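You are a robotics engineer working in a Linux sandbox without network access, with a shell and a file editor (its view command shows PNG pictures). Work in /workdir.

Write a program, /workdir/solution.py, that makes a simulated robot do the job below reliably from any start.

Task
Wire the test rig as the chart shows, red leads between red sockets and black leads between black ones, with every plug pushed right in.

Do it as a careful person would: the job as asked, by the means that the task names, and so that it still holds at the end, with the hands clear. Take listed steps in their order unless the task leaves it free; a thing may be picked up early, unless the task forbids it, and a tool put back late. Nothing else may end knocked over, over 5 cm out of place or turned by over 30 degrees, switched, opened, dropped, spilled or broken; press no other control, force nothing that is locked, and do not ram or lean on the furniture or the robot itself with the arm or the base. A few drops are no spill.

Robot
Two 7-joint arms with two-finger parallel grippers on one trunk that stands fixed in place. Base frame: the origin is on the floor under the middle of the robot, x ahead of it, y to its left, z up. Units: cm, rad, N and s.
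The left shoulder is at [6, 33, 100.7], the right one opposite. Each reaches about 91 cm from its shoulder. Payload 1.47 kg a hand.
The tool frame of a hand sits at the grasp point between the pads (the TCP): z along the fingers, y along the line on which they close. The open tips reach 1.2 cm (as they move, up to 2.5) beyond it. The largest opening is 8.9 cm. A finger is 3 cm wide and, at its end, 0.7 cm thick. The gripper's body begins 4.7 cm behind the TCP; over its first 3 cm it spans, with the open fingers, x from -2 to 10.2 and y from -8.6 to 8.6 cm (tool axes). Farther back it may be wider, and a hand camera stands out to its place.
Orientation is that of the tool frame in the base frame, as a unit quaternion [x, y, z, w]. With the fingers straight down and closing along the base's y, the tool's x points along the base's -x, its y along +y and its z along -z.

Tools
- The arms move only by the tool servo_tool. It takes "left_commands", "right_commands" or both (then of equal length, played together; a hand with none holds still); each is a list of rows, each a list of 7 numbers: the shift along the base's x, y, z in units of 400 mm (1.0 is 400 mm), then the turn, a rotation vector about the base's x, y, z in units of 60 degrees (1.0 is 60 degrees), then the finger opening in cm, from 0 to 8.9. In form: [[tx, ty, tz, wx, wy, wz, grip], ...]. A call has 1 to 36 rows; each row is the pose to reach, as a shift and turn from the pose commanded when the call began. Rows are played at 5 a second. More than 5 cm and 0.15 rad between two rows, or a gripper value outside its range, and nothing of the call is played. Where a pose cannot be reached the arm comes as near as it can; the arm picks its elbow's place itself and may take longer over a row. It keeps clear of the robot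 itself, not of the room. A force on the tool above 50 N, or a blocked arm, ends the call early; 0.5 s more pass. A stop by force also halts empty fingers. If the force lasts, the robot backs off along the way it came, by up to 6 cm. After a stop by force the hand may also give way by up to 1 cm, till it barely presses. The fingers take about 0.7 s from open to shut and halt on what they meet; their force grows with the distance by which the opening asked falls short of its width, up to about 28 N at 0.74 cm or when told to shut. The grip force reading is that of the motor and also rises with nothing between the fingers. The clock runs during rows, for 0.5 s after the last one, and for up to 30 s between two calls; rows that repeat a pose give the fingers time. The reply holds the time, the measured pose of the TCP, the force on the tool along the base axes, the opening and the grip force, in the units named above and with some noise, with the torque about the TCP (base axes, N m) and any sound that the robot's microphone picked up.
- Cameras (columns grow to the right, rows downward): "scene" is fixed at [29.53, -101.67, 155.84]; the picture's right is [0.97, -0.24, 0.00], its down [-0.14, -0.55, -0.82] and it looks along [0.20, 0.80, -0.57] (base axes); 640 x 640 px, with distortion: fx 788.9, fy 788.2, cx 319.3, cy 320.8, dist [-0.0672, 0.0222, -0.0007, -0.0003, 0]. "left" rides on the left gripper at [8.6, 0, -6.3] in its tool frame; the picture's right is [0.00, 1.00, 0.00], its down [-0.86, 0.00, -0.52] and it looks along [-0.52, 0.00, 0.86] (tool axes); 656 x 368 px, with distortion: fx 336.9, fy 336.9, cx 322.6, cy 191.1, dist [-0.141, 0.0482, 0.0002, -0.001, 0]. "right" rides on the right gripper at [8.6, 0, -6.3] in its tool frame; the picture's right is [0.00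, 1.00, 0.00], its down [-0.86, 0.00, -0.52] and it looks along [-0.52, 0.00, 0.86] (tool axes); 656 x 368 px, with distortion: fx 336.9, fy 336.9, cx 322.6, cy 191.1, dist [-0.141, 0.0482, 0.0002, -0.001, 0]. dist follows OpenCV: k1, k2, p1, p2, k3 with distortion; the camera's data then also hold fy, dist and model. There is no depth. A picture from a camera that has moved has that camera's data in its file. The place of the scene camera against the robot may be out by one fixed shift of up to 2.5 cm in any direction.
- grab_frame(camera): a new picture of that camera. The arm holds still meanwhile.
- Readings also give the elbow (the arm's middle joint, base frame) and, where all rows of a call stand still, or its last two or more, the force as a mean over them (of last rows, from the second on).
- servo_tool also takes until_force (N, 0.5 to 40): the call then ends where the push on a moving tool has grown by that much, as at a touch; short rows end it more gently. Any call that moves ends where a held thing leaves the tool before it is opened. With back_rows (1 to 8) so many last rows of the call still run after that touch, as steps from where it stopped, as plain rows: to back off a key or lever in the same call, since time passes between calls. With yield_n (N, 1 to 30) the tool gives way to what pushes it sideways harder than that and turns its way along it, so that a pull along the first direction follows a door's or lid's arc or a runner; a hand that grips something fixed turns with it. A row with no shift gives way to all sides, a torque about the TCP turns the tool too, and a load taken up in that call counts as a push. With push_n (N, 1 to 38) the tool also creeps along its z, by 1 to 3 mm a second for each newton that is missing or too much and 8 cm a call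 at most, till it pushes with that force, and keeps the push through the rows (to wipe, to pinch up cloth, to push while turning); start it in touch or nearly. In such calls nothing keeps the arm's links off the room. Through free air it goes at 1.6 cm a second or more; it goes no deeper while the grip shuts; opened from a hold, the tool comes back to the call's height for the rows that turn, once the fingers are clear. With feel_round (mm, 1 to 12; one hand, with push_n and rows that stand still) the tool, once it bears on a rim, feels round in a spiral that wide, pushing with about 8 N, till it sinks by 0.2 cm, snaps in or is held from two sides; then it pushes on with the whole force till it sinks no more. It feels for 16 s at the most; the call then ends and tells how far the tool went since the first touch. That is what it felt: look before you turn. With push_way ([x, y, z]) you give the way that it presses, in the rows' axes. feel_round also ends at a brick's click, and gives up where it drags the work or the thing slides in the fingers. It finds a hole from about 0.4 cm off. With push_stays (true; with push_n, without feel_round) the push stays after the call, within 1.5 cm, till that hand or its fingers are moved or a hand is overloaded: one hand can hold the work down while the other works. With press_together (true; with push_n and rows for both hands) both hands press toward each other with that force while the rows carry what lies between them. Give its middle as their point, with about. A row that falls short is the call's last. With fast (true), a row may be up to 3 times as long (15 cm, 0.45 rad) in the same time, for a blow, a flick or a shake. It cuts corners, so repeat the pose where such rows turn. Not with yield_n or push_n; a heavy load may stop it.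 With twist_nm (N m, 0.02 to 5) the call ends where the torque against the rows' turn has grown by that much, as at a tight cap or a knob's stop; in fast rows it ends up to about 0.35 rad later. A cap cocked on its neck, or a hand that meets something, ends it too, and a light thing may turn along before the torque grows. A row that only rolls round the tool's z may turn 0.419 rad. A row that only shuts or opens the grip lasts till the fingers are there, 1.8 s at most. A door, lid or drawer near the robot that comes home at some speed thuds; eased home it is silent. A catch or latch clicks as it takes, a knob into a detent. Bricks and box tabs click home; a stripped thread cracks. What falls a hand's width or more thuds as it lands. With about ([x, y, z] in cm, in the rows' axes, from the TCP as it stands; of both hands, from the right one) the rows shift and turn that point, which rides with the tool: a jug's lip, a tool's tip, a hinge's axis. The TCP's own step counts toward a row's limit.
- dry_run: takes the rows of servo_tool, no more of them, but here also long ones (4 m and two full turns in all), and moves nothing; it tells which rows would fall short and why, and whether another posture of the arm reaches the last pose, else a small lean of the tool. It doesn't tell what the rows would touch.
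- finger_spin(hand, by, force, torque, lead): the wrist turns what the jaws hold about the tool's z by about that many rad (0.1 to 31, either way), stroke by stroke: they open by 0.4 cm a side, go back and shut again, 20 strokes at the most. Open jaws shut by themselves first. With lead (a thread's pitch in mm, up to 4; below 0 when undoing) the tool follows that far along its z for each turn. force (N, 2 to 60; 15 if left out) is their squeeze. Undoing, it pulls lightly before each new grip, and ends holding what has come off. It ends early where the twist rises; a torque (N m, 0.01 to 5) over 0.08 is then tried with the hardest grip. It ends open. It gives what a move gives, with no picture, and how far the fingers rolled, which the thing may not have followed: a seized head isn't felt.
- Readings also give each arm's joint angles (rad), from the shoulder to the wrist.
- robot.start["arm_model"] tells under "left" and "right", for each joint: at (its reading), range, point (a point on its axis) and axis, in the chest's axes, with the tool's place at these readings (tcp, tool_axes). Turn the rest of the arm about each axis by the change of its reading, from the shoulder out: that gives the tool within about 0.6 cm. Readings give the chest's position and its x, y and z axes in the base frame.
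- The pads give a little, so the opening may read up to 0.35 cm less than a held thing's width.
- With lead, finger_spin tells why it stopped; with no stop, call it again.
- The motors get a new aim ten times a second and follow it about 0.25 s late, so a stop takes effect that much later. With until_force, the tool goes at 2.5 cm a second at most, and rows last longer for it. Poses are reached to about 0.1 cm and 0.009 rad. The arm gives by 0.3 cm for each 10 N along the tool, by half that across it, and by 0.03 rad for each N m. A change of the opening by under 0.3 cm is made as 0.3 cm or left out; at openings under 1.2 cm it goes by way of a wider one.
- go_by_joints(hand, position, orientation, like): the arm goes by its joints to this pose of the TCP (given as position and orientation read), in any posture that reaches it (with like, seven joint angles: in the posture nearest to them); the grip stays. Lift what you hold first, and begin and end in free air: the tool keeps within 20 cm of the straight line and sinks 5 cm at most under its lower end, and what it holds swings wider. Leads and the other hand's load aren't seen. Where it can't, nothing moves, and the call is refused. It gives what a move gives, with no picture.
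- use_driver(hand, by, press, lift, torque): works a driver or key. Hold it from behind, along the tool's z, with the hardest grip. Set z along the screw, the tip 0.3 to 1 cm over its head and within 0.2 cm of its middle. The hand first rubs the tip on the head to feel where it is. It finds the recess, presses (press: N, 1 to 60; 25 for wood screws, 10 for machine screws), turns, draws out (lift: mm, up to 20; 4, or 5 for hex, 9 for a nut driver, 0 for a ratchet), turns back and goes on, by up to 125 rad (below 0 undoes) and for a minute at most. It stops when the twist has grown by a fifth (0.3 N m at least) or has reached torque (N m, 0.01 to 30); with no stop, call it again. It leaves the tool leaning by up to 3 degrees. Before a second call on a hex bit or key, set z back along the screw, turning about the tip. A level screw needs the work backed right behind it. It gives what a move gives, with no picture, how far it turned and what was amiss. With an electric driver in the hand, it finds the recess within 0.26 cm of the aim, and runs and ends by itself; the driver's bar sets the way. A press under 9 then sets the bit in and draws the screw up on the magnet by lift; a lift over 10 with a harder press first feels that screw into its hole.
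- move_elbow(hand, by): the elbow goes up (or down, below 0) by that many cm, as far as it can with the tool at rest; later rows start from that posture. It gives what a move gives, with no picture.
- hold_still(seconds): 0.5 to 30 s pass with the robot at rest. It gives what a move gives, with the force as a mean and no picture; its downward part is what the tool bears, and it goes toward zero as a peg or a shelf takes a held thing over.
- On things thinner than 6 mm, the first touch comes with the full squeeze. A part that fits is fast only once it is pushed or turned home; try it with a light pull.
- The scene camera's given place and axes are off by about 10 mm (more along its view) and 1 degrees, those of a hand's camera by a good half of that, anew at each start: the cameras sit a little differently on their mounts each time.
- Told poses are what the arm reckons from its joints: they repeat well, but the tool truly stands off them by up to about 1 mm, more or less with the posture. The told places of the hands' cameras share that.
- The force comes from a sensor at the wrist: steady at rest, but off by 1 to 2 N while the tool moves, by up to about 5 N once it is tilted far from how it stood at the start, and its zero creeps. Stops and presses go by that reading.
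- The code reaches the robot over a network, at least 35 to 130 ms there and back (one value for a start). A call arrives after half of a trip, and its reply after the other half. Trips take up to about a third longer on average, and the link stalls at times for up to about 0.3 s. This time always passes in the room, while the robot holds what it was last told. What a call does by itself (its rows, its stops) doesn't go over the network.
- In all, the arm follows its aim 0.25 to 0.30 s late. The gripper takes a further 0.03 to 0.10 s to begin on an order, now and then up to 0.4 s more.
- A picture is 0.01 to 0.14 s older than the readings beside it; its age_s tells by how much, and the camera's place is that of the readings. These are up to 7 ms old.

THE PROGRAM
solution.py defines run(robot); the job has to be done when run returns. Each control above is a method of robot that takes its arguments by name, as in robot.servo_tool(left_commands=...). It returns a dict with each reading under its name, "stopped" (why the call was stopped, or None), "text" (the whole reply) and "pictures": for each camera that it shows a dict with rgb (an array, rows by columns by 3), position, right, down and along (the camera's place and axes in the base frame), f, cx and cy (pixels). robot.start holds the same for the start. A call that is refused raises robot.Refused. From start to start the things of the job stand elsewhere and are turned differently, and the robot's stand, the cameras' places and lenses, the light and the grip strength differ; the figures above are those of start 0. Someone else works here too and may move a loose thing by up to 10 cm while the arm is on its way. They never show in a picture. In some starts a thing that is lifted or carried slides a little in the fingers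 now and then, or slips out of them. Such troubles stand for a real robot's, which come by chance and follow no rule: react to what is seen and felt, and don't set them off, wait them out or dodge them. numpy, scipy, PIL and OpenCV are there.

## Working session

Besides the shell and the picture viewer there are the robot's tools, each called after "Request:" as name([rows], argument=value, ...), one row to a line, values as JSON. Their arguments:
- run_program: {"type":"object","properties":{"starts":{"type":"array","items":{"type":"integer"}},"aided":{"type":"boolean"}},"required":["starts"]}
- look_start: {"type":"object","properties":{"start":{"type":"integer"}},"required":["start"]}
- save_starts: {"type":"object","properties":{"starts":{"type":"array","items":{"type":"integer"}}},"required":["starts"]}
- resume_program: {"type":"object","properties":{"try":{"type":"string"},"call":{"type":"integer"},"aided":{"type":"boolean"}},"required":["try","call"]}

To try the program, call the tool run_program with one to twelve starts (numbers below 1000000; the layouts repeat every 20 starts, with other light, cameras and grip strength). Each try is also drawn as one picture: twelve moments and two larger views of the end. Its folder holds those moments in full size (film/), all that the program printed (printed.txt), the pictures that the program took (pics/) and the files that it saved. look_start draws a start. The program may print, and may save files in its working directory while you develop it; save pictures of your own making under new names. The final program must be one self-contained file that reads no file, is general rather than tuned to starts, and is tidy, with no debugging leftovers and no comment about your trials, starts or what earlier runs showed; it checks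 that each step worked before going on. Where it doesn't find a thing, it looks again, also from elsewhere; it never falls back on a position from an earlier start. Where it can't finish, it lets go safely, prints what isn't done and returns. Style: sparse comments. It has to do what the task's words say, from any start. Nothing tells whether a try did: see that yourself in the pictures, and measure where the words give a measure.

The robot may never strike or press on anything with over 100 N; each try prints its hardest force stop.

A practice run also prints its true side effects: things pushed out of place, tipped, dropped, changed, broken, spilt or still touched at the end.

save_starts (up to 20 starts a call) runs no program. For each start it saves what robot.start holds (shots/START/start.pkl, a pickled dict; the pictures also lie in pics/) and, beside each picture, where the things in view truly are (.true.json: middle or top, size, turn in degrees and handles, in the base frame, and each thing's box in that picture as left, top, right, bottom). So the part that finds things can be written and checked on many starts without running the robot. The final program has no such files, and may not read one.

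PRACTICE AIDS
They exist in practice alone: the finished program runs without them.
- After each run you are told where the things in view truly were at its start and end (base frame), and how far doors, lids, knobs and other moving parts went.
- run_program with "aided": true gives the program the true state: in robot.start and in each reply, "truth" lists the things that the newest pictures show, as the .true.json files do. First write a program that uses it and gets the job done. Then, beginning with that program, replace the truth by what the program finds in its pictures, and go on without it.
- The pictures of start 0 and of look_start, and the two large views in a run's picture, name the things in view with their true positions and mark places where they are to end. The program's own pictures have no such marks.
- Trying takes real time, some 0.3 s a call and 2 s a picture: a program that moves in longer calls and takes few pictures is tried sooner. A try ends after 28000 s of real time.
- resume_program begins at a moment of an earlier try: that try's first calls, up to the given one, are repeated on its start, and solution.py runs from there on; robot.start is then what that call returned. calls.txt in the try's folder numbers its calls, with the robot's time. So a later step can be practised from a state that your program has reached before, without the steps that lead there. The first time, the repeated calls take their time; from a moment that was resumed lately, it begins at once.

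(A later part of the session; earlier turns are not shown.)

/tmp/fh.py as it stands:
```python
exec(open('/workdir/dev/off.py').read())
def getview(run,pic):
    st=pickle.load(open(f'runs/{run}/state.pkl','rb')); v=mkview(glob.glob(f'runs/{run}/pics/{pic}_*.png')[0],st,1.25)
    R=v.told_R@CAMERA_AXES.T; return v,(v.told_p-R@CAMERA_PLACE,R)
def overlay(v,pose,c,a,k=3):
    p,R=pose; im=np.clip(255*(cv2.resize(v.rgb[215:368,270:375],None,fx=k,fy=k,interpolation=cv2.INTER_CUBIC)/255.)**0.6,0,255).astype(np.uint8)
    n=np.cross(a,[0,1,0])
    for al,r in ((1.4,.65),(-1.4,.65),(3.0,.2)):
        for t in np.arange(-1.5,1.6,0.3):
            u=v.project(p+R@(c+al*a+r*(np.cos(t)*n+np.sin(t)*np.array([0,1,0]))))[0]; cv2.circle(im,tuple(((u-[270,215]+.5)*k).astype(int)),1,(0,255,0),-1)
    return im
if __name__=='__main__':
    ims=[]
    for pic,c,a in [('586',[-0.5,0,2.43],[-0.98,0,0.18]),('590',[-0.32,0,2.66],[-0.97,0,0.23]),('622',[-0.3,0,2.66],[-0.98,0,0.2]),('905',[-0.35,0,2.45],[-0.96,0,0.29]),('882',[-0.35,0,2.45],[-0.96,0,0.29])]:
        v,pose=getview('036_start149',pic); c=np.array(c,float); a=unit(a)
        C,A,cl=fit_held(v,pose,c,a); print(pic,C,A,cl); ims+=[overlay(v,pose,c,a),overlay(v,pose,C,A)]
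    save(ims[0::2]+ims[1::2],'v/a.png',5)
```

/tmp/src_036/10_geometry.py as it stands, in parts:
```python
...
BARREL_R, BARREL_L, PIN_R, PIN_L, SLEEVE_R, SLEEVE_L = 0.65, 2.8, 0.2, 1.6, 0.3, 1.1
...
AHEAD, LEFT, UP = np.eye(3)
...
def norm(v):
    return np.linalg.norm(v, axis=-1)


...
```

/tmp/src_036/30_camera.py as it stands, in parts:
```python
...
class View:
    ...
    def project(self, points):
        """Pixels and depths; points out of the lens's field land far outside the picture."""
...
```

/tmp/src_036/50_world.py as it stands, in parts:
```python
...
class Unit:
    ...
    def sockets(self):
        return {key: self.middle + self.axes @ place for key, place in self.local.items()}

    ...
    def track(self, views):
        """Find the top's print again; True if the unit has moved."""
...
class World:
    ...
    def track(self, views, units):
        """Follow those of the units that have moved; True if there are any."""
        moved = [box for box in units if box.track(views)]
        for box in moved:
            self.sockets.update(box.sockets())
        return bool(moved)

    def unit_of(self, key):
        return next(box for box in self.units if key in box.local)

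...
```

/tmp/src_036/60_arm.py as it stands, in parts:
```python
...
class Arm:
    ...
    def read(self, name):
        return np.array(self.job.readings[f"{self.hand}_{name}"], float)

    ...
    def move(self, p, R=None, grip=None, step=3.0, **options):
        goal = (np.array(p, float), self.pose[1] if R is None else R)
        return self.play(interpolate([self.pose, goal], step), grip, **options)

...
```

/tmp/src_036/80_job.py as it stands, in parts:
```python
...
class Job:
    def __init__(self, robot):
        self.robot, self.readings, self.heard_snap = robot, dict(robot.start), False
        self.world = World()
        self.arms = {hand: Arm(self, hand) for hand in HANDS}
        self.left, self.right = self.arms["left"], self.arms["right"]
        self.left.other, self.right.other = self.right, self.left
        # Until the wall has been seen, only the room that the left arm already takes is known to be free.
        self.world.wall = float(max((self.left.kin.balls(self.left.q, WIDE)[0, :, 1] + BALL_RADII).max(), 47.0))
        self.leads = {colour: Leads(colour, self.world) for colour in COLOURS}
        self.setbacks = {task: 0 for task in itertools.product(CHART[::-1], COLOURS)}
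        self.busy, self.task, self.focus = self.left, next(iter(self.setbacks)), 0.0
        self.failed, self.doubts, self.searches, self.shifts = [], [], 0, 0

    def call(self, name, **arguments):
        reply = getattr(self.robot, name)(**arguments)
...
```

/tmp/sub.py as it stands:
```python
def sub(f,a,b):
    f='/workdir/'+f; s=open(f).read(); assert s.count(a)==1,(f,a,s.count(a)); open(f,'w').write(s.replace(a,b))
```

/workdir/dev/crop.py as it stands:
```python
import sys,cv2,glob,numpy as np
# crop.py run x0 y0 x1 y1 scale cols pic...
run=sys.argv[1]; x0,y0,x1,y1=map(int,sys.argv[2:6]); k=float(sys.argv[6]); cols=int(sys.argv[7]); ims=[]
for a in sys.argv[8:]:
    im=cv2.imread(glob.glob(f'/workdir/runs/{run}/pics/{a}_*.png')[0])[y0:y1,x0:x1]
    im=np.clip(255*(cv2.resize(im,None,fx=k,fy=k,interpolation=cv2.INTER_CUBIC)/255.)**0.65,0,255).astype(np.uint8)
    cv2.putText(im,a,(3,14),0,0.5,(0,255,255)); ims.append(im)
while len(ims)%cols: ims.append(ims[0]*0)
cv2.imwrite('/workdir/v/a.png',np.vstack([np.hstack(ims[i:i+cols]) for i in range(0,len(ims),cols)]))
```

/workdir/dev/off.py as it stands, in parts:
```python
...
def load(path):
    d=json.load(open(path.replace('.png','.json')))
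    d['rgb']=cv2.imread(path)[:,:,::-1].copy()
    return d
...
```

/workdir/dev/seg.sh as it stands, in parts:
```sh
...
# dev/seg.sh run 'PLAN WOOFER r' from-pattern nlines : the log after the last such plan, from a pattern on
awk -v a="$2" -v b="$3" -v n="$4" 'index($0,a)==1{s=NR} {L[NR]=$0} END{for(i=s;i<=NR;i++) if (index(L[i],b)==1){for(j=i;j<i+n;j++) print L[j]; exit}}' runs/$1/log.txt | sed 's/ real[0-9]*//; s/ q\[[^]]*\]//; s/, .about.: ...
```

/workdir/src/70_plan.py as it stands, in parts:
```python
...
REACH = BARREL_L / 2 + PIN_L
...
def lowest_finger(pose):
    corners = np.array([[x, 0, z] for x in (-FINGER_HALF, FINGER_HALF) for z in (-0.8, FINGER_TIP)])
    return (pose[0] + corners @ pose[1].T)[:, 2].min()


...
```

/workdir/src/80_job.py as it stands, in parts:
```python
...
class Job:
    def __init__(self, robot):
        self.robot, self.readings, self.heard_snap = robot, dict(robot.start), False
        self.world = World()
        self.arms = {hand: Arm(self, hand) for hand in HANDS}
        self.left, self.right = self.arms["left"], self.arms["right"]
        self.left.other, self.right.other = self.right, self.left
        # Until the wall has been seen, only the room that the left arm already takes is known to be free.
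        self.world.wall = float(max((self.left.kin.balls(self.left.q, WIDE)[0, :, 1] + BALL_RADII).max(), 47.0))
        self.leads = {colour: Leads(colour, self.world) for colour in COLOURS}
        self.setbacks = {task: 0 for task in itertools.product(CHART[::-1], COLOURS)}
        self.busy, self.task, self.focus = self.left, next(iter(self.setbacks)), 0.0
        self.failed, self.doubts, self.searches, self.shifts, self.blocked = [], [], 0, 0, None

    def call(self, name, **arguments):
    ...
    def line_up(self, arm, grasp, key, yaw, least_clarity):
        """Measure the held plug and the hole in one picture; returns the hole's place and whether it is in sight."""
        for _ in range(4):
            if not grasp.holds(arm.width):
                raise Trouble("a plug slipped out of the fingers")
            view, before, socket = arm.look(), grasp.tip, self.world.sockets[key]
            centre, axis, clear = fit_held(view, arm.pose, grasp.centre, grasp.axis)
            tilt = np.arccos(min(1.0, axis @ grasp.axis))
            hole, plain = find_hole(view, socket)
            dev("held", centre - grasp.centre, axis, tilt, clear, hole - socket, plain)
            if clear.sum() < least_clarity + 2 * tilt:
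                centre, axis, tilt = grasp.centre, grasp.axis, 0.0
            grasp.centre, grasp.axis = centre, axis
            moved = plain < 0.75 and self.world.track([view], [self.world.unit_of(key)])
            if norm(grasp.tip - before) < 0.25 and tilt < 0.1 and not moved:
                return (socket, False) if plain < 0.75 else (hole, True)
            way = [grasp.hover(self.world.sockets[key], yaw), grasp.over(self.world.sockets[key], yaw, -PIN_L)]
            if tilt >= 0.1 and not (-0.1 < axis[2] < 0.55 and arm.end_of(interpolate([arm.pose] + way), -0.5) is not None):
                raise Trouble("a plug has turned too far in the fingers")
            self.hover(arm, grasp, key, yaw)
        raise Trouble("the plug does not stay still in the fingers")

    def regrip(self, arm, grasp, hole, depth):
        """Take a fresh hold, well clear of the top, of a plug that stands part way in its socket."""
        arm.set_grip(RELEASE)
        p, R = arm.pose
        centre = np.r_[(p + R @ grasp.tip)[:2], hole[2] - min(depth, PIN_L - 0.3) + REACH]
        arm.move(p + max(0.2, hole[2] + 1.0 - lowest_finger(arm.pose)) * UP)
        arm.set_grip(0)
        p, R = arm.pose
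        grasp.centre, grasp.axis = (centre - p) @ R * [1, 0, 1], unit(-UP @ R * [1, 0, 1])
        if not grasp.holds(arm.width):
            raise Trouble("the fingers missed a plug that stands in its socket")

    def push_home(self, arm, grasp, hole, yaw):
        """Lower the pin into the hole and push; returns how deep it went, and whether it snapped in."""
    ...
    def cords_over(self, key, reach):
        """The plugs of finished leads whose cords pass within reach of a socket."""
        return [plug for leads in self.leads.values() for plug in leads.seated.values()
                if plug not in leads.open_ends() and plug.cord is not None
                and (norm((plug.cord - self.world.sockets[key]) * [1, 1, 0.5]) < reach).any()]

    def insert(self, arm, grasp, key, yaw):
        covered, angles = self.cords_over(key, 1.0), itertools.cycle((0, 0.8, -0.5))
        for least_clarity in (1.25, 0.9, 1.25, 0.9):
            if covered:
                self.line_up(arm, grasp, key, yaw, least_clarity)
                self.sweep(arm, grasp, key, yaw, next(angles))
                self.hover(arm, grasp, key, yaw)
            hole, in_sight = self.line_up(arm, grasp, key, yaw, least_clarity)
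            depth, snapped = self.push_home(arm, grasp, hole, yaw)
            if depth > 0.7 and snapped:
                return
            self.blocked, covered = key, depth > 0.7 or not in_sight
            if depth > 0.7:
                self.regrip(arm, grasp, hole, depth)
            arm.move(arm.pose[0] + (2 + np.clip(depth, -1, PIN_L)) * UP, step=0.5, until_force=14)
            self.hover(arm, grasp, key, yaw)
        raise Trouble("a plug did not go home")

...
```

View /workdir/v/b.png

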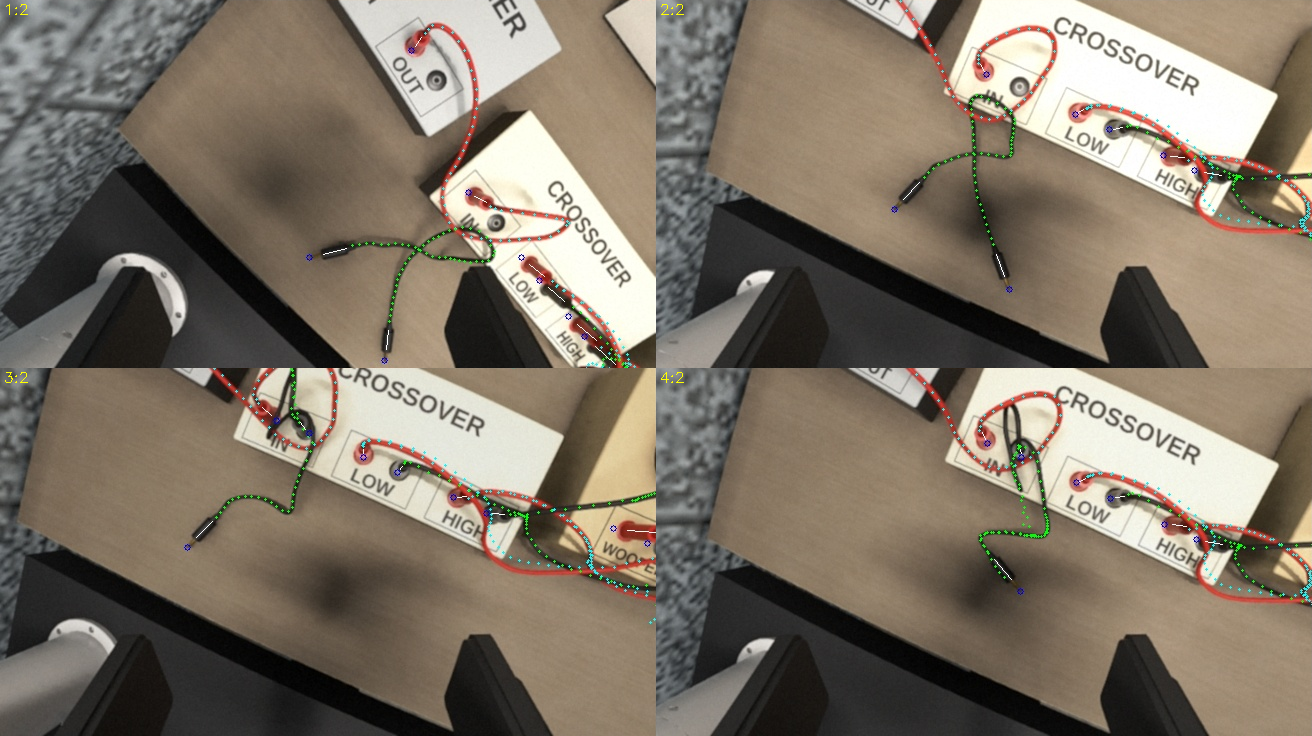

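```bash
cd /workdir; awk '/^PLAN OUT/{n++} n==1' runs/038_start149/log.txt | grep -E "^(HELD|PUSHED|STROKE|GUARD|FIRST)| look " | cut -c1-110 | head -48 | awk '{ if ($2=="look") printf "%s ", substr($4,1,3); else print }'
```

```text
794 796 807 HELD [0.09 0.   0.16] [-0.99  0.    0.17] 0.01 [0.97 0.78 0.71] [0. 0. 0.] 0.0
FIRST [-0.01  0.02  0.1 ]
PUSHED 1.20 False
815 HELD [0.01 0.04 0.01] [-0.99  0.    0.14] 0.0 [0.99 0.76 0.78] [0.2  0.05 0.  ] 0.97
STROKE [ 3.7  -0.62  0.  ] 0.03 1.26
GUARD [ 3.3   2.92  2.6   2.23  1.85  1.48  1.12  0.75  0.39  0.03 -0.33 -0.68 -1.03 -1.38]
STROKE [-5.18  0.87  0.  ] 0.03 0.09
STROKE [-0.87 -5.18  0.  ] 0.0 5.29
STROKE [0.46 2.71 0.  ] 0.0 2.1
840 HELD [-0.05 -0.06  0.01] [-0.99  0.    0.11] 0.03 [0.97 0.74 0.82] [0. 0. 0.] 0.0
FIRST [-0.    0.03 -0.03]
PUSHED 1.34 False
849 HELD [ 0.02 -0.04  0.06] [-1.    0.    0.09] 0.01 [0.98 0.77 0.85] [0. 0. 0.] 0.0
STROKE [2.22 1.63 0.  ] -0.01 1.35
STROKE [-4.23 -3.11  0.  ] -0.01 5.2
STROKE [ 2.37 -3.22  0.  ] -0.02 0.87
GUARD [ 3.21  2.9   2.58  2.17  1.76  1.36  0.95  0.55  0.14 -0.26 -0.66 -1.06 -1.46 -1.86]
STROKE [-3.11  4.23  0.  ] -0.02 0.05
874 HELD [-0.06  0.04  0.02] [-1.    0.    0.05] 0.04 [1.   0.78 0.86] [0. 0. 0.] 0.0
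FIRST [ 0.02 -0.04 -0.1 ]
PUSHED 1.28 False
882 HELD [ 0.06 -0.04  0.07] [-1.    0.    0.04] 0.01 [0.97 0.48 0.69] [0. 0. 0.] 0.0
STROKE [ 3.14 -2.47  0.  ] -0.07 4.06
GUARD [ 2.91  2.66  2.39  1.97  1.55  1.12  0.7   0.28 -0.14 -0.57 -0.99 -1.41 -1.83 -2.26]
STROKE [-4.13  3.25  0.  ] -0.08 0.09
STROKE [-3.25 -4.13  0.  ] -0.1 1.24
STROKE [1.7  2.16 0.  ] -0.12 2.41
908 HELD [ 0.1   0.02 -0.39] [-0.96  0.    0.28] 0.24 [0.96 0.17 0.67] [0.23 0.07 0.  ] 1.35
923 925 927 929 
```

```bash
cd /workdir; python dev/crop.py 038_start149 222 168 422 368 2 3 807 815 840 849 874 882
```

```text
(no output)
```

View /workdir/v/a.png

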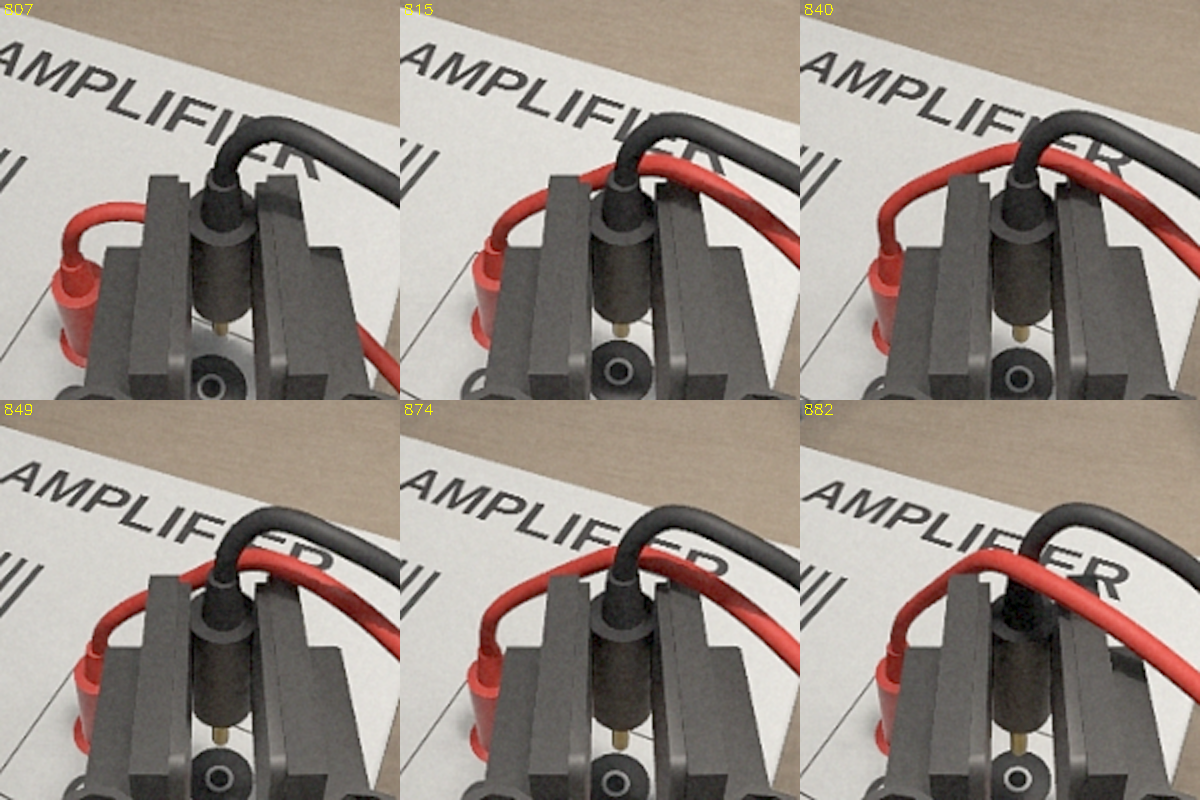

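```bash
cd /workdir; awk '/^PLAN OUT/{n++} n>=1' runs/038_start149/log.txt | grep -E -B3 -A4 "^PUSHED" | grep -v "^FIRST" | sed 's/real[0-9]* //; s/ q\[[^]]*\]//; s/{[^}]*}//' | cut -c1-330; grep "^PLAN" runs/038_start149/log.txt | cut -c1-220; grep -h -B1 "^PUSHED.*False" runs/037_start149/log.txt | sed 's/real[0-9]* //; s/ q\[[^]]*\]//; s/{[^}]*}//' | cut -c1-330
```

```text
  #95 servo right n19  t1834.0 p[45.22, 27.48, 84.24] F[-1.4, 0.6, 2.4] w1.24  stopped in row 11 (right hand): the force on the tool changed by as much as was asked; the commanded pose now  
  #96 servo right n8  t1837.6 p[45.37, 27.49, 82.88] F[-0.9, 0.2, 3.1] w1.24  stopped in row 8 (right hand): it sank and bears again, or is held from two sides; the commanded pose is now t 
PUSHED 1.20 False
  #97 servo right n1  t1838.6 p[45.36, 27.49, 82.87] F[-1.4, 0.3, 2.3] w1.92   
  #98 servo right n1  t1840.3 p[45.36, 27.48, 83.07] F[-1.5, 0.2, 2.1] w1.92   
  #99 servo right n1  t1842.2 p[45.31, 27.48, 83.17] F[-0.6, -2.3, 2.0] w1.24   
  #100 servo right n7  t1845.1 p[45.25, 27.53, 86.42] F[-1.4, 1.3, 0.0] w1.24   
--
  #128 servo right n19  t1890.8 p[45.04, 27.42, 84.3] F[-0.9, 0.5, 2.1] w1.2  stopped in row 12 (right hand): the force on the tool changed by as much as was asked; the commanded pose now  
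  #129 servo right n8  t1897.8 p[45.23, 27.44, 82.95] F[-1.2, 0.4, 2.8] w1.2  stopped in row 8 (right hand): it sank and bears again, or is held from two sides; the commanded pose is now t 
PUSHED 1.34 False
  #130 servo right n1  t1898.9 p[45.23, 27.44, 82.94] F[-1.0, 0.4, 1.5] w1.92   
  #131 servo right n1  t1899.7 p[45.25, 27.44, 83.16] F[-1.0, 0.4, 1.7] w1.92   
  #132 servo right n1  t1900.8 p[45.25, 27.44, 83.15] F[-0.9, 0.0, 1.5] w1.2   
  #133 servo right n7  t1902.9 p[45.21, 27.48, 86.47] F[-1.0, 0.0, 1.1] w1.2   
--
  #161 servo right n19  t1949.2 p[44.89, 27.32, 84.26] F[-0.8, 0.7, 2.2] w1.2  stopped in row 12 (right hand): the force on the tool changed by as much as was asked; the commanded pose now  
  #162 servo right n8  t1955.8 p[45.13, 27.37, 83.04] F[-1.2, 0.1, 2.3] w1.2  stopped in row 8 (right hand): it sank and bears again, or is held from two sides; the commanded pose is now t 
PUSHED 1.28 False
  #163 servo right n1  t1956.9 p[45.14, 27.37, 83.04] F[-1.0, 0.3, 1.6] w1.92   
  #164 servo right n1  t1957.8 p[45.14, 27.37, 83.26] F[-1.1, 0.6, 1.6] w1.92   
  #165 servo right n1  t1958.8 p[45.15, 27.36, 83.26] F[-1.0, 0.3, 1.5] w1.2   
  #166 servo right n7  t1960.9 p[45.11, 27.41, 86.47] F[-1.0, 0.7, 0.0] w1.2   
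--
  #234 servo right n19  t2103.2 p[45.47, 27.07, 84.08] F[-0.6, 1.5, 1.4] w1.2  stopped in row 12 (right hand): the force on the tool changed by as much as was asked; the commanded pose now  
  #235 servo right n8  t2106.9 p[45.54, 27.09, 82.45] F[-0.8, 0.6, 3.2] w1.2  stopped in row 8 (right hand): it sank and bears again, or is held from two sides; the commanded pose is now t ['heard: snap']
PUSHED 1.67 True
  #236 servo right n1  t2108.0 p[45.53, 27.09, 82.43] F[-1.0, 1.2, 1.7] w1.92   
  #237 servo right n2  t2109.7 p[43.2, 26.0, 82.72] F[-0.7, 1.0, 1.7] w1.92   
  #238 servo right n8  t2112.0 p[40.68, 24.89, 85.75] F[-1.0, 0.9, 1.1] w1.92   
  #239 servo right n9  t2117.6 p[38.1, 23.61, 97.78] F[-0.4, 0.7, 1.4] w1.92   
PLAN IN b[25.76  8.98 74.51][-0.74 -0.67  0.01]0.86 right cost 2.73 grasp 0.66 barrel retreat [0.   0.01 1.  ] axis [-0.98 -0.    0.18] centre [-0.5   0.    2.43] open 3.0
PLAN OUT b[30.   22.51 74.53][-0.91  0.41  0.03]0.91 right cost 5.78 grasp 0.66 barrel retreat [ 0.02 -0.01  1.  ] axis [-0.98  0.    0.18] centre [-0.5  -0.    2.43] open 3.0
PLAN OUT b[32.51 11.79 74.63][-0.45 -0.9   0.01]0.88 right cost 5.72 grasp 1.21 barrel retreat [0.   0.01 1.  ] axis [-0.98 -0.    0.18] centre [-0.52 -0.    2.31] open 3.0
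  #58 servo right n8  t1737.6 p[41.52, 14.02, 82.45] F[-0.9, 1.0, 3.2] w1.24  stopped in row 8 (right hand): it sank and bears again, or is held from two sides; the commanded pose is now t 
PUSHED 1.29 False
--
  #120 servo right n8  t1870.3 p[45.84, 27.26, 82.94] F[-0.7, 0.4, 3.6] w1.2  stopped in row 8 (right hand): it sank and bears again, or is held from two sides; the commanded pose is now t 
PUSHED 1.25 False
```

```bash
cd /workdir; cat > /tmp/st3.py <<'E'
import glob,re,pickle,numpy as np
rows=[]
for f in sorted(glob.glob('/workdir/runs/02[67]_start*/log.txt')+glob.glob('/workdir/runs/03[6-9]_start*/log.txt')+glob.glob('/workdir/runs/04*_start*/log.txt')):
    run=f[:-8]; st=pickle.load(open(run+'/state.pkl','rb')); P=[]
    for l in open(f):
        if l.startswith('SEEN'): n=int(l.split()[1])
        if l.startswith('PLAN'):
            port,col=l.split()[1],{'r':'red','b':'black'}[l.split()[2][0]]; k=0
            d=pickle.load(open(f'{run}/seen{n:02d}.pkl','rb')); s=d.get('sockets',st['sockets'])[port,col]; best=99
            for c,L in d['leads'].items():
                for e in L:
                    if e['port'] and e['cord'] is not None and len(e['cord']) and not (c==col and e['port']=={'OUT':'IN','IN':'OUT','LOW':'WOOFER','WOOFER':'LOW','HIGH':'TWEETER','TWEETER':'HIGH'}[port]):
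                        best=min(best,np.linalg.norm((e['cord']-s)*[1,1,0.5],axis=1).min())
        m=re.search(r' p\[([^\]]*)\]',l)
        if m: P.append(np.array(m.group(1).split(','),float))
        if ' look ' in l: pic=l.split()[-1]
        if l.startswith('HELD'):
            b=[np.array(x.split(),float) for x in re.findall(r'\[([^\]]*)\]',l)]; plain=float(l.split()[-1]); hp=pic
        if l.startswith('FIRST'): first=np.array(re.findall(r'\[([^\]]*)\]',l)[0].split(),float); p0=P[-1]
        if l.startswith('PUSHED'):
            rows.append(dict(run=run.split('/')[-1],port=port+col[0],k=k,cov=best,plain=plain,off=b[3],az=b[1][2],first=first[2],slide=(P[-1]-p0)[:2],depth=float(l.split()[1]),ok='True' in l,pic=hp)); k+=1
pickle.dump(rows,open('/tmp/push.pkl','wb'))
R=[r for r in rows if r['cov']>2 and r['k']==0]
for name,S in (('seen',[r for r in R if r['plain']>=0.75]),('zero',[r for r in R if r['plain']==0]),('dim',[r for r in R if 0<r['plain']<0.75])):
    print(name,len(S),'fail',sum(not r['ok'] for r in S),'slide',np.percentile([np.linalg.norm(r['slide']) for r in S],[50,90]).round(2),'first',np.percentile([r['first'] for r in S],[10,50,90]).round(2))
for lo,hi in ((0,.05),(.05,.1),(.1,.15),(.15,.2),(.2,.3),(.3,9)):
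    S=[r for r in R if lo<=np.linalg.norm(r['slide'])<hi]; print(lo,len(S),sum(not r['ok'] for r in S))
for r in R:
    if not r['ok']: print(r['run'],r['port'],r['pic'][:4],r['plain'],r['off'][:2],r['az'],r['first'],r['slide'].round(2),r['depth'])
S=[r for r in rows if r['plain']>=0.75]; print(np.percentile([np.linalg.norm(r['off']) for r in S],[50,90,99]))
E
python /tmp/st3.py
```

```text
seen 241 fail 13 slide [0.05 0.17] first [-0.66 -0.46 -0.16]
zero 111 fail 12 slide [0.07 0.28] first [-0.65 -0.33  0.08]
dim 27 fail 2 slide [0.12 0.32] first [-0.55 -0.3  -0.03]
0 140 4
0.05 125 7
0.1 44 2
0.15 32 2
0.2 20 2
0.3 18 10
026_start101 OUTr 535_ 1.08 [-0.23 -0.2 ] 0.16 -0.21 [ 0.05 -0.03] 1.39
026_start101 OUTr 606_ 1.0 [-0.2  -0.17] 0.15 -0.52 [0.29 0.27] 1.9
026_start101 OUTb 771_ 0.67 [-0.27 -0.17] 0.27 -0.07 [-0.12 -0.24] 1.33
026_start108 LOWr 297_ 0.0 [0. 0.] 0.17 -0.38 [-0.06 -0.04] 1.29
026_start109 TWEETERb 363_ 0.0 [0. 0.] 0.1 0.05 [0.36 0.25] 1.12
026_start109 OUTr 471_ 0.0 [0. 0.] 0.18 0.02 [-0.83 -0.73] 0.02
026_start115 WOOFERr 502_ 0.0 [0. 0.] 0.2 0.26 [0.28 0.56] -0.17
026_start115 WOOFERr 677_ 0.3 [0.   0.18] 0.22 0.2 [-0.9  -0.07] 0.01
026_start115 WOOFERr 852_ 0.0 [0. 0.] 0.19 0.17 [-0.7  -0.27] 0.18
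026_start115 WOOFERr 984_ 0.0 [0. 0.] 0.21 0.19 [0.27 0.6 ] -0.12
026_start119 LOWr 169_ 1.25 [-0.2  -0.07] 0.11 -1.19 [0.24 0.49] 1.19
027_start115 INr 405_ 0.0 [0. 0.] 0.18 -0.52 [-0.02 -0.01] 1.32
027_start115 OUTr 477_ 0.93 [-0.05  0.1 ] 0.26 -0.06 [-0.03  0.22] 1.04
027_start131 LOWb 351_ 0.95 [-0.17  0.1 ] 0.08 -0.65 [-0.02 -0.03] 1.44
036_start142 OUTr 470_ 0.76 [ 0.08 -0.05] 0.17 -0.6 [-0.02 -0.02] 1.43
036_start142 OUTb 581_ 1.03 [ 0.08 -0.05] 0.17 -0.46 [-0.06  0.01] 1.39
036_start146 WOOFERb 241_ 0.0 [0. 0.] 0.12 -0.06 [-0.12 -0.05] 1.43
036_start146 OUTr 480_ 0.98 [-0.08 -0.02] -0.01 -0.66 [-0.01  0.05] 1.58
036_start147 WOOFERr 335_ 0.96 [-0.3  0.2] 0.17 -0.37 [ 0.14 -0.05] 1.81
036_start147 LOWr 510_ 0.95 [-0.33 -0.05] 0.17 -0.41 [ 0.07 -0.07] 1.63
036_start152 HIGHb 370_ 1.06 [-0.02  0.03] 0.19 -0.35 [-0.04 -0.01] 1.52
036_start153 OUTr 791_ 0.79 [ 0.08 -0.02] 0.39 -0.17 [0.26 0.28] 1.3
036_start156 OUTb 878_ 0.81 [-0.05  0.12] 0.31 -0.28 [0.09 0.02] 1.57
036_start159 LOWr 215_ 0.0 [0. 0.] 0.15 -0.86 [0.41 0.02] 1.83
036_start176 OUTb 739_ 0.0 [0. 0.] 0.17 -0.15 [-0.05 -0.04] 1.22
037_start149 OUTb 831_ 0.0 [0. 0.] 0.16 0.01 [0.13 0.08] 1.25
038_start149 OUTb 807_ 0.0 [0. 0.] 0.17 0.1 [0.15 0.01] 1.2
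[0.10440307 0.26940639 0.45646075]
```

```bash
cd /workdir; export OMP_NUM_THREADS=1 OPENBLAS_NUM_THREADS=1; cat src/30_camera.py | sed -n 1,70p | grep -A9 "def lookup\|def sample\|def inside"; cat > /tmp/h.py <<'E'
exec(open('/tmp/fh.py').read().split("if __name__")[0])
rows=pickle.load(open('/tmp/push.pkl','rb')); out=[]
for r in rows:
    if r['run'][:3]<'027': continue
    st=pickle.load(open(f"runs/{r['run']}/state.pkl",'rb')); v,pose=getview(r['run'],r['pic'].split('_')[0])
    key=(r['port'][:-1],{'r':'red','b':'black'}[r['port'][-1]]); s=st['sockets'][key]
    r['row']=v.project(s)[0][1]; r['s']=s; out.append(r)
print(np.percentile([r['row'] for r in out if r['plain']==0],[0,10,25,50,75,90,100]),np.percentile([r['row'] for r in out if r['plain']>0],[0,10,25,50,75,90,100]))
pickle.dump(out,open('/tmp/hole.pkl','wb'))
E
python /tmp/h.py
```

```text
    def inside(self, uv, border=2):
        h, w = self.rgb.shape[:2]
        return (uv > border).all(-1) & (uv[..., 0] < w - 1 - border) & (uv[..., 1] < h - 1 - border)

    def sample(self, image, points):
        return lookup(image, self.project(points)[0])


def lookup(image, uv):
    """Bilinear samples of an image; zero outside it."""
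    flat = uv.reshape(-1, 2).astype(np.float32)
    width = 1024
    padded = np.zeros((-(-max(len(flat), 1) // width) * width, 2), np.float32)
    padded[:len(flat)] = flat
    out = cv2.remap(image, padded.reshape(-1, width, 2), None, cv2.INTER_LINEAR)
    return out.reshape((-1,) + image.shape[2:])[:len(flat)].reshape(uv.shape[:-1] + image.shape[2:])

[338.39 360.46 362.5  365.35 367.98 375.78 392.9 ] [317.79 339.13 344.03 347.89 353.11 355.81 377.61]
```

```bash
cd /workdir; cat > /tmp/e5.py <<'E'
exec(open('/tmp/sub.py').read())
f='src/80_job.py'
sub(f,'''        """Measure the held plug and the hole in one picture; returns the hole's place and whether it is in sight."""''','''        """Measure the held plug and the hole in one picture; returns whether the hole is in sight."""''')
sub(f,'''            moved = plain < 0.75 and self.world.track([view], [self.world.unit_of(key)])
            if norm(grasp.tip - before) < 0.25 and tilt < 0.1 and not moved:
                return (socket, False) if plain < 0.75 else (hole, True)
''','''            moved = plain < 0.75 and self.world.track([view], [self.world.unit_of(key)])
            if plain >= 0.75 or moved:
                self.hole = self.world.sockets[key] if moved else hole
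            if norm(grasp.tip - before) < 0.25 and tilt < 0.1 and not moved:
                return plain >= 0.75
''')
sub(f,'''    def regrip(self, arm, grasp, hole, depth):''','''    def regrip(self, arm, grasp, depth):''')
sub(f,'''        centre = np.r_[(p + R @ grasp.tip)[:2], hole[2] - min(depth, PIN_L - 0.3) + REACH]
        arm.move(p + max(0.2, hole[2] + 1.0 - lowest_finger(arm.pose)) * UP)
''','''        self.hole = np.r_[(p + R @ grasp.tip)[:2], self.hole[2]]
        centre = self.hole + (REACH - min(depth, PIN_L - 0.3)) * UP
        arm.move(p + max(0.2, self.hole[2] + 1.0 - lowest_finger(arm.pose)) * UP)
''')
sub(f,'''        covered, angles = self.cords_over(key, 1.0), itertools.cycle((0, 0.8, -0.5))
''','''        self.hole, covered, angles = self.world.sockets[key], self.cords_over(key, 1.0), itertools.cycle((0, 0.8, -0.5))
''')
sub(f,'''            hole, in_sight = self.line_up(arm, grasp, key, yaw, least_clarity)
            depth, snapped = self.push_home(arm, grasp, hole, yaw)
''','''            in_sight = self.line_up(arm, grasp, key, yaw, least_clarity)
            depth, snapped = self.push_home(arm, grasp, self.hole, yaw)
''')
sub(f,'''                self.regrip(arm, grasp, hole, depth)
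''','''                self.regrip(arm, grasp, depth)
            else:
                self.hole = self.world.sockets[key]
''')
sub(f,'''        self.failed, self.doubts, self.searches, self.shifts, self.blocked = [], [], 0, 0, None
''','''        self.failed, self.doubts, self.searches, self.shifts = [], [], 0, 0
        self.hole = self.blocked = None
''')
E
python /tmp/e5.py; cat src/10_geometry.py | head -40; cat src/50_world.py | sed -n 1,126p
```

```text
import itertools
from collections import namedtuple

import cv2
import numpy as np
from scipy import ndimage
from scipy.optimize import least_squares
from scipy.spatial import cKDTree
from scipy.spatial.transform import Rotation

HANDS = ("left", "right")
COLOURS = ("red", "black")
PORTS = ("OUT", "IN", "LOW", "HIGH", "WOOFER", "TWEETER")
CHART = (("OUT", "IN"), ("LOW", "WOOFER"), ("HIGH", "TWEETER"))
PARTNER = {**dict(CHART), **{b: a for a, b in CHART}}

BARREL_R, BARREL_L, PIN_R, PIN_L, SLEEVE_R, SLEEVE_L = 0.65, 2.8, 0.2, 1.6, 0.3, 1.1
SOCKET_R, PAIR_GAP = 0.9, 3.4
FINGER_TIP, FINGER_HALF, WIDE, RELEASE = 2.52, 1.5, 8.9, 1.9

AHEAD, LEFT, UP = np.eye(3)
CAMERA_PLACE = np.array([8.6, 0.0, -6.3])
CAMERA_AXES = np.array([[0.0, -0.8557, -0.5175], [1.0, 0.0, 0.0], [0.0, -0.5175, 0.8557]])


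# ---------------------------------------------------------------- geometry

def norm(v):
    return np.linalg.norm(v, axis=-1)


def unit(v):
    v = np.asarray(v, float)
    return v / np.maximum(norm(v), 1e-9)[..., None]


def heading(yaw):
    return np.array([np.cos(yaw), np.sin(yaw), 0.0])


# ---------------------------------------------------------------- the rig and the room

# Each unit: its ports, its top's extent about them (back, front, left, right) and its height.
UNITS = ((PORTS[:1], (10.6, 3.4, 14.3, 5.5), 6.3),
         (PORTS[1:4], (8.6, 3.4, 13.3, 13.5), 5.8),
         (PORTS[4:], (13.6, 3.4, 13.3, 14.6), 7.8))
NOMINAL_BENCH = 74.0


class Unit:
    """One box of the rig. Its frame lies in its top, amid its sockets."""
    CELL, MARGIN = 0.15, 80

    def __init__(self, ports, extent, height, sockets):
        keys = list(itertools.product(ports, COLOURS))
        places = np.array([sockets[key] for key in keys])
        back, front, left, right = extent
        self.low, self.high = np.array([-front, -right, -height]), np.array([back, left, 0.0])
        side = places[0] - places[-1]
        self.put(places.mean(0), np.arctan2(-side[0], side[1]))
        self.local = dict(zip(keys, (places - self.middle) @ self.axes * [1, 1, 0]))
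        self.pattern = None

    def put(self, middle, yaw):
        self.middle, self.yaw, self.axes = middle, yaw, turn(yaw * UP)

    def sockets(self):
        return {key: self.middle + self.axes @ place for key, place in self.local.items()}

    def distance(self, points):
        return box_distance((points - self.middle) @ self.axes, self.low, self.high)

    def top_view(self, views):
        """The fine detail in the plane of the top, seen from straight above."""
        rim = self.CELL * self.MARGIN
        grid = level_grid(self.low[0] - rim, self.high[0] + rim, self.low[1] - rim, self.high[1] + rim, 0, self.CELL)
        points = self.middle + grid @ self.axes.T
        total, weight = np.zeros((2,) + grid.shape[:2], np.float32)
        for view in views:
            seen = (view.sample(view.free, points) > 0.99).astype(np.float32)
            level = np.log(view.sample(view.rgb[..., 1].astype(np.float32), points) + 20)
            around = cv2.GaussianBlur(level * seen, (0, 0), 4) / (cv2.GaussianBlur(seen, (0, 0), 4) + 1e-4)
            seen *= (30 / np.maximum(norm(points - view.p), 20)) ** 4
            total += seen * np.clip(cv2.GaussianBlur(level, (0, 0), 0.7) - around, -0.4, 0.4)
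            weight += seen
        return total / (weight + 0.05)

    def learn(self, views):
        self.pattern = self.top_view(views)[self.MARGIN:-self.MARGIN, self.MARGIN:-self.MARGIN].copy()

    def track(self, views):
        """Find the top's print again; True if the unit has moved."""
        image, m = self.top_view(views), self.MARGIN
        image += np.random.default_rng(0).normal(0, 0.01, image.shape).astype(np.float32)
        pivot = tuple(float(m - self.low[k] / self.CELL) for k in (1, 0))

        def match(angle):
            turned = cv2.warpAffine(image, cv2.getRotationMatrix2D(pivot, -np.degrees(angle), 1), image.shape[::-1])
            return cv2.matchTemplate(turned, self.pattern, cv2.TM_CCOEFF_NORMED)

        angle = max(np.arange(-0.54, 0.55, 0.03), key=lambda a: match(a).max())
        angle = max(angle + np.arange(-0.024, 0.025, 0.006), key=lambda a: match(a).max())
        scores, here = match(angle), match(0)[m - 1:m + 2, m - 1:m + 2].max()
        shift = np.r_[np.array(np.unravel_index(scores.argmax(), scores.shape)) - m, 0] * self.CELL
        dev("track", self, scores.max(), here, shift, angle)
        slight = norm(shift) < 1.5 and abs(angle) < 0.1
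        if scores.max() < max(0.44, here + (0.1 if slight else 0.25)):
            return False
        self.put(self.middle + turn((self.yaw + angle) * UP) @ shift, self.yaw + angle)
        return True


class World:
    def __init__(self):
        self.bench, self.wall, self.row = NOMINAL_BENCH, 200.0, 55.0
        self.chart_x, self.front = 200.0, 0.0
        self.units, self.sockets, self.filled = [], {}, set()
        self.arches = np.zeros((0, 3))

    def set_rig(self, sockets, views):
        self.units = [Unit(*shape, sockets) for shape in UNITS]
        for box in self.units:
            box.learn(views)
            self.sockets.update(box.sockets())
        self.bench = float(np.mean([box.middle[2] + box.low[2] for box in self.units]))
        self.row = self.units[1].middle[0]
        self.chart_x, self.front = self.row + 12, self.row - 21

    def track(self, views, units):
        """Follow those of the units that have moved; True if there are any."""
        moved = [box for box in units if box.track(views)]
        for box in moved:
            self.sockets.update(box.sockets())
        return bool(moved)

    def unit_of(self, key):
        return next(box for box in self.units if key in box.local)

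    def socket_under(self, plug):
        """The place of the socket that a plug stands in, if any."""
        for place in self.sockets.values():
            if plug.axis[2] < -0.9 and norm((plug.centre - place)[:2]) < 0.7 and 0.8 < plug.centre[2] - place[2] < 3.0:
                return place
        return None

    @property
    def plugged(self):
        return [self.sockets[key] for key in sorted(self.filled)]

    def rig_distance(self, points):
        d = np.full(points.shape[:-1], 99.0)
        for box in self.units:
            d = np.minimum(d, box.distance(points))
        return d

    def bench_distance(self, points):
        return np.maximum(points[..., 2] - self.bench, self.row - 27 - points[..., 0])

    def upright_distance(self, points):
        """To the wall, the chart, the robot's mast and the seated plugs."""
        x, y, z = points[..., 0], points[..., 1], points[..., 2]
        chart = np.maximum(0.9 * (self.chart_x - x) + 0.4 * (z - self.bench), z - self.bench - 32)
        d = np.minimum(np.minimum(self.wall - y, np.hypot(x + 9, y) - 4), chart)
        for place in self.plugged:
            d = np.minimum(d, segment_distance(points, place, place + 4 * UP) - BARREL_R)
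        return d
```

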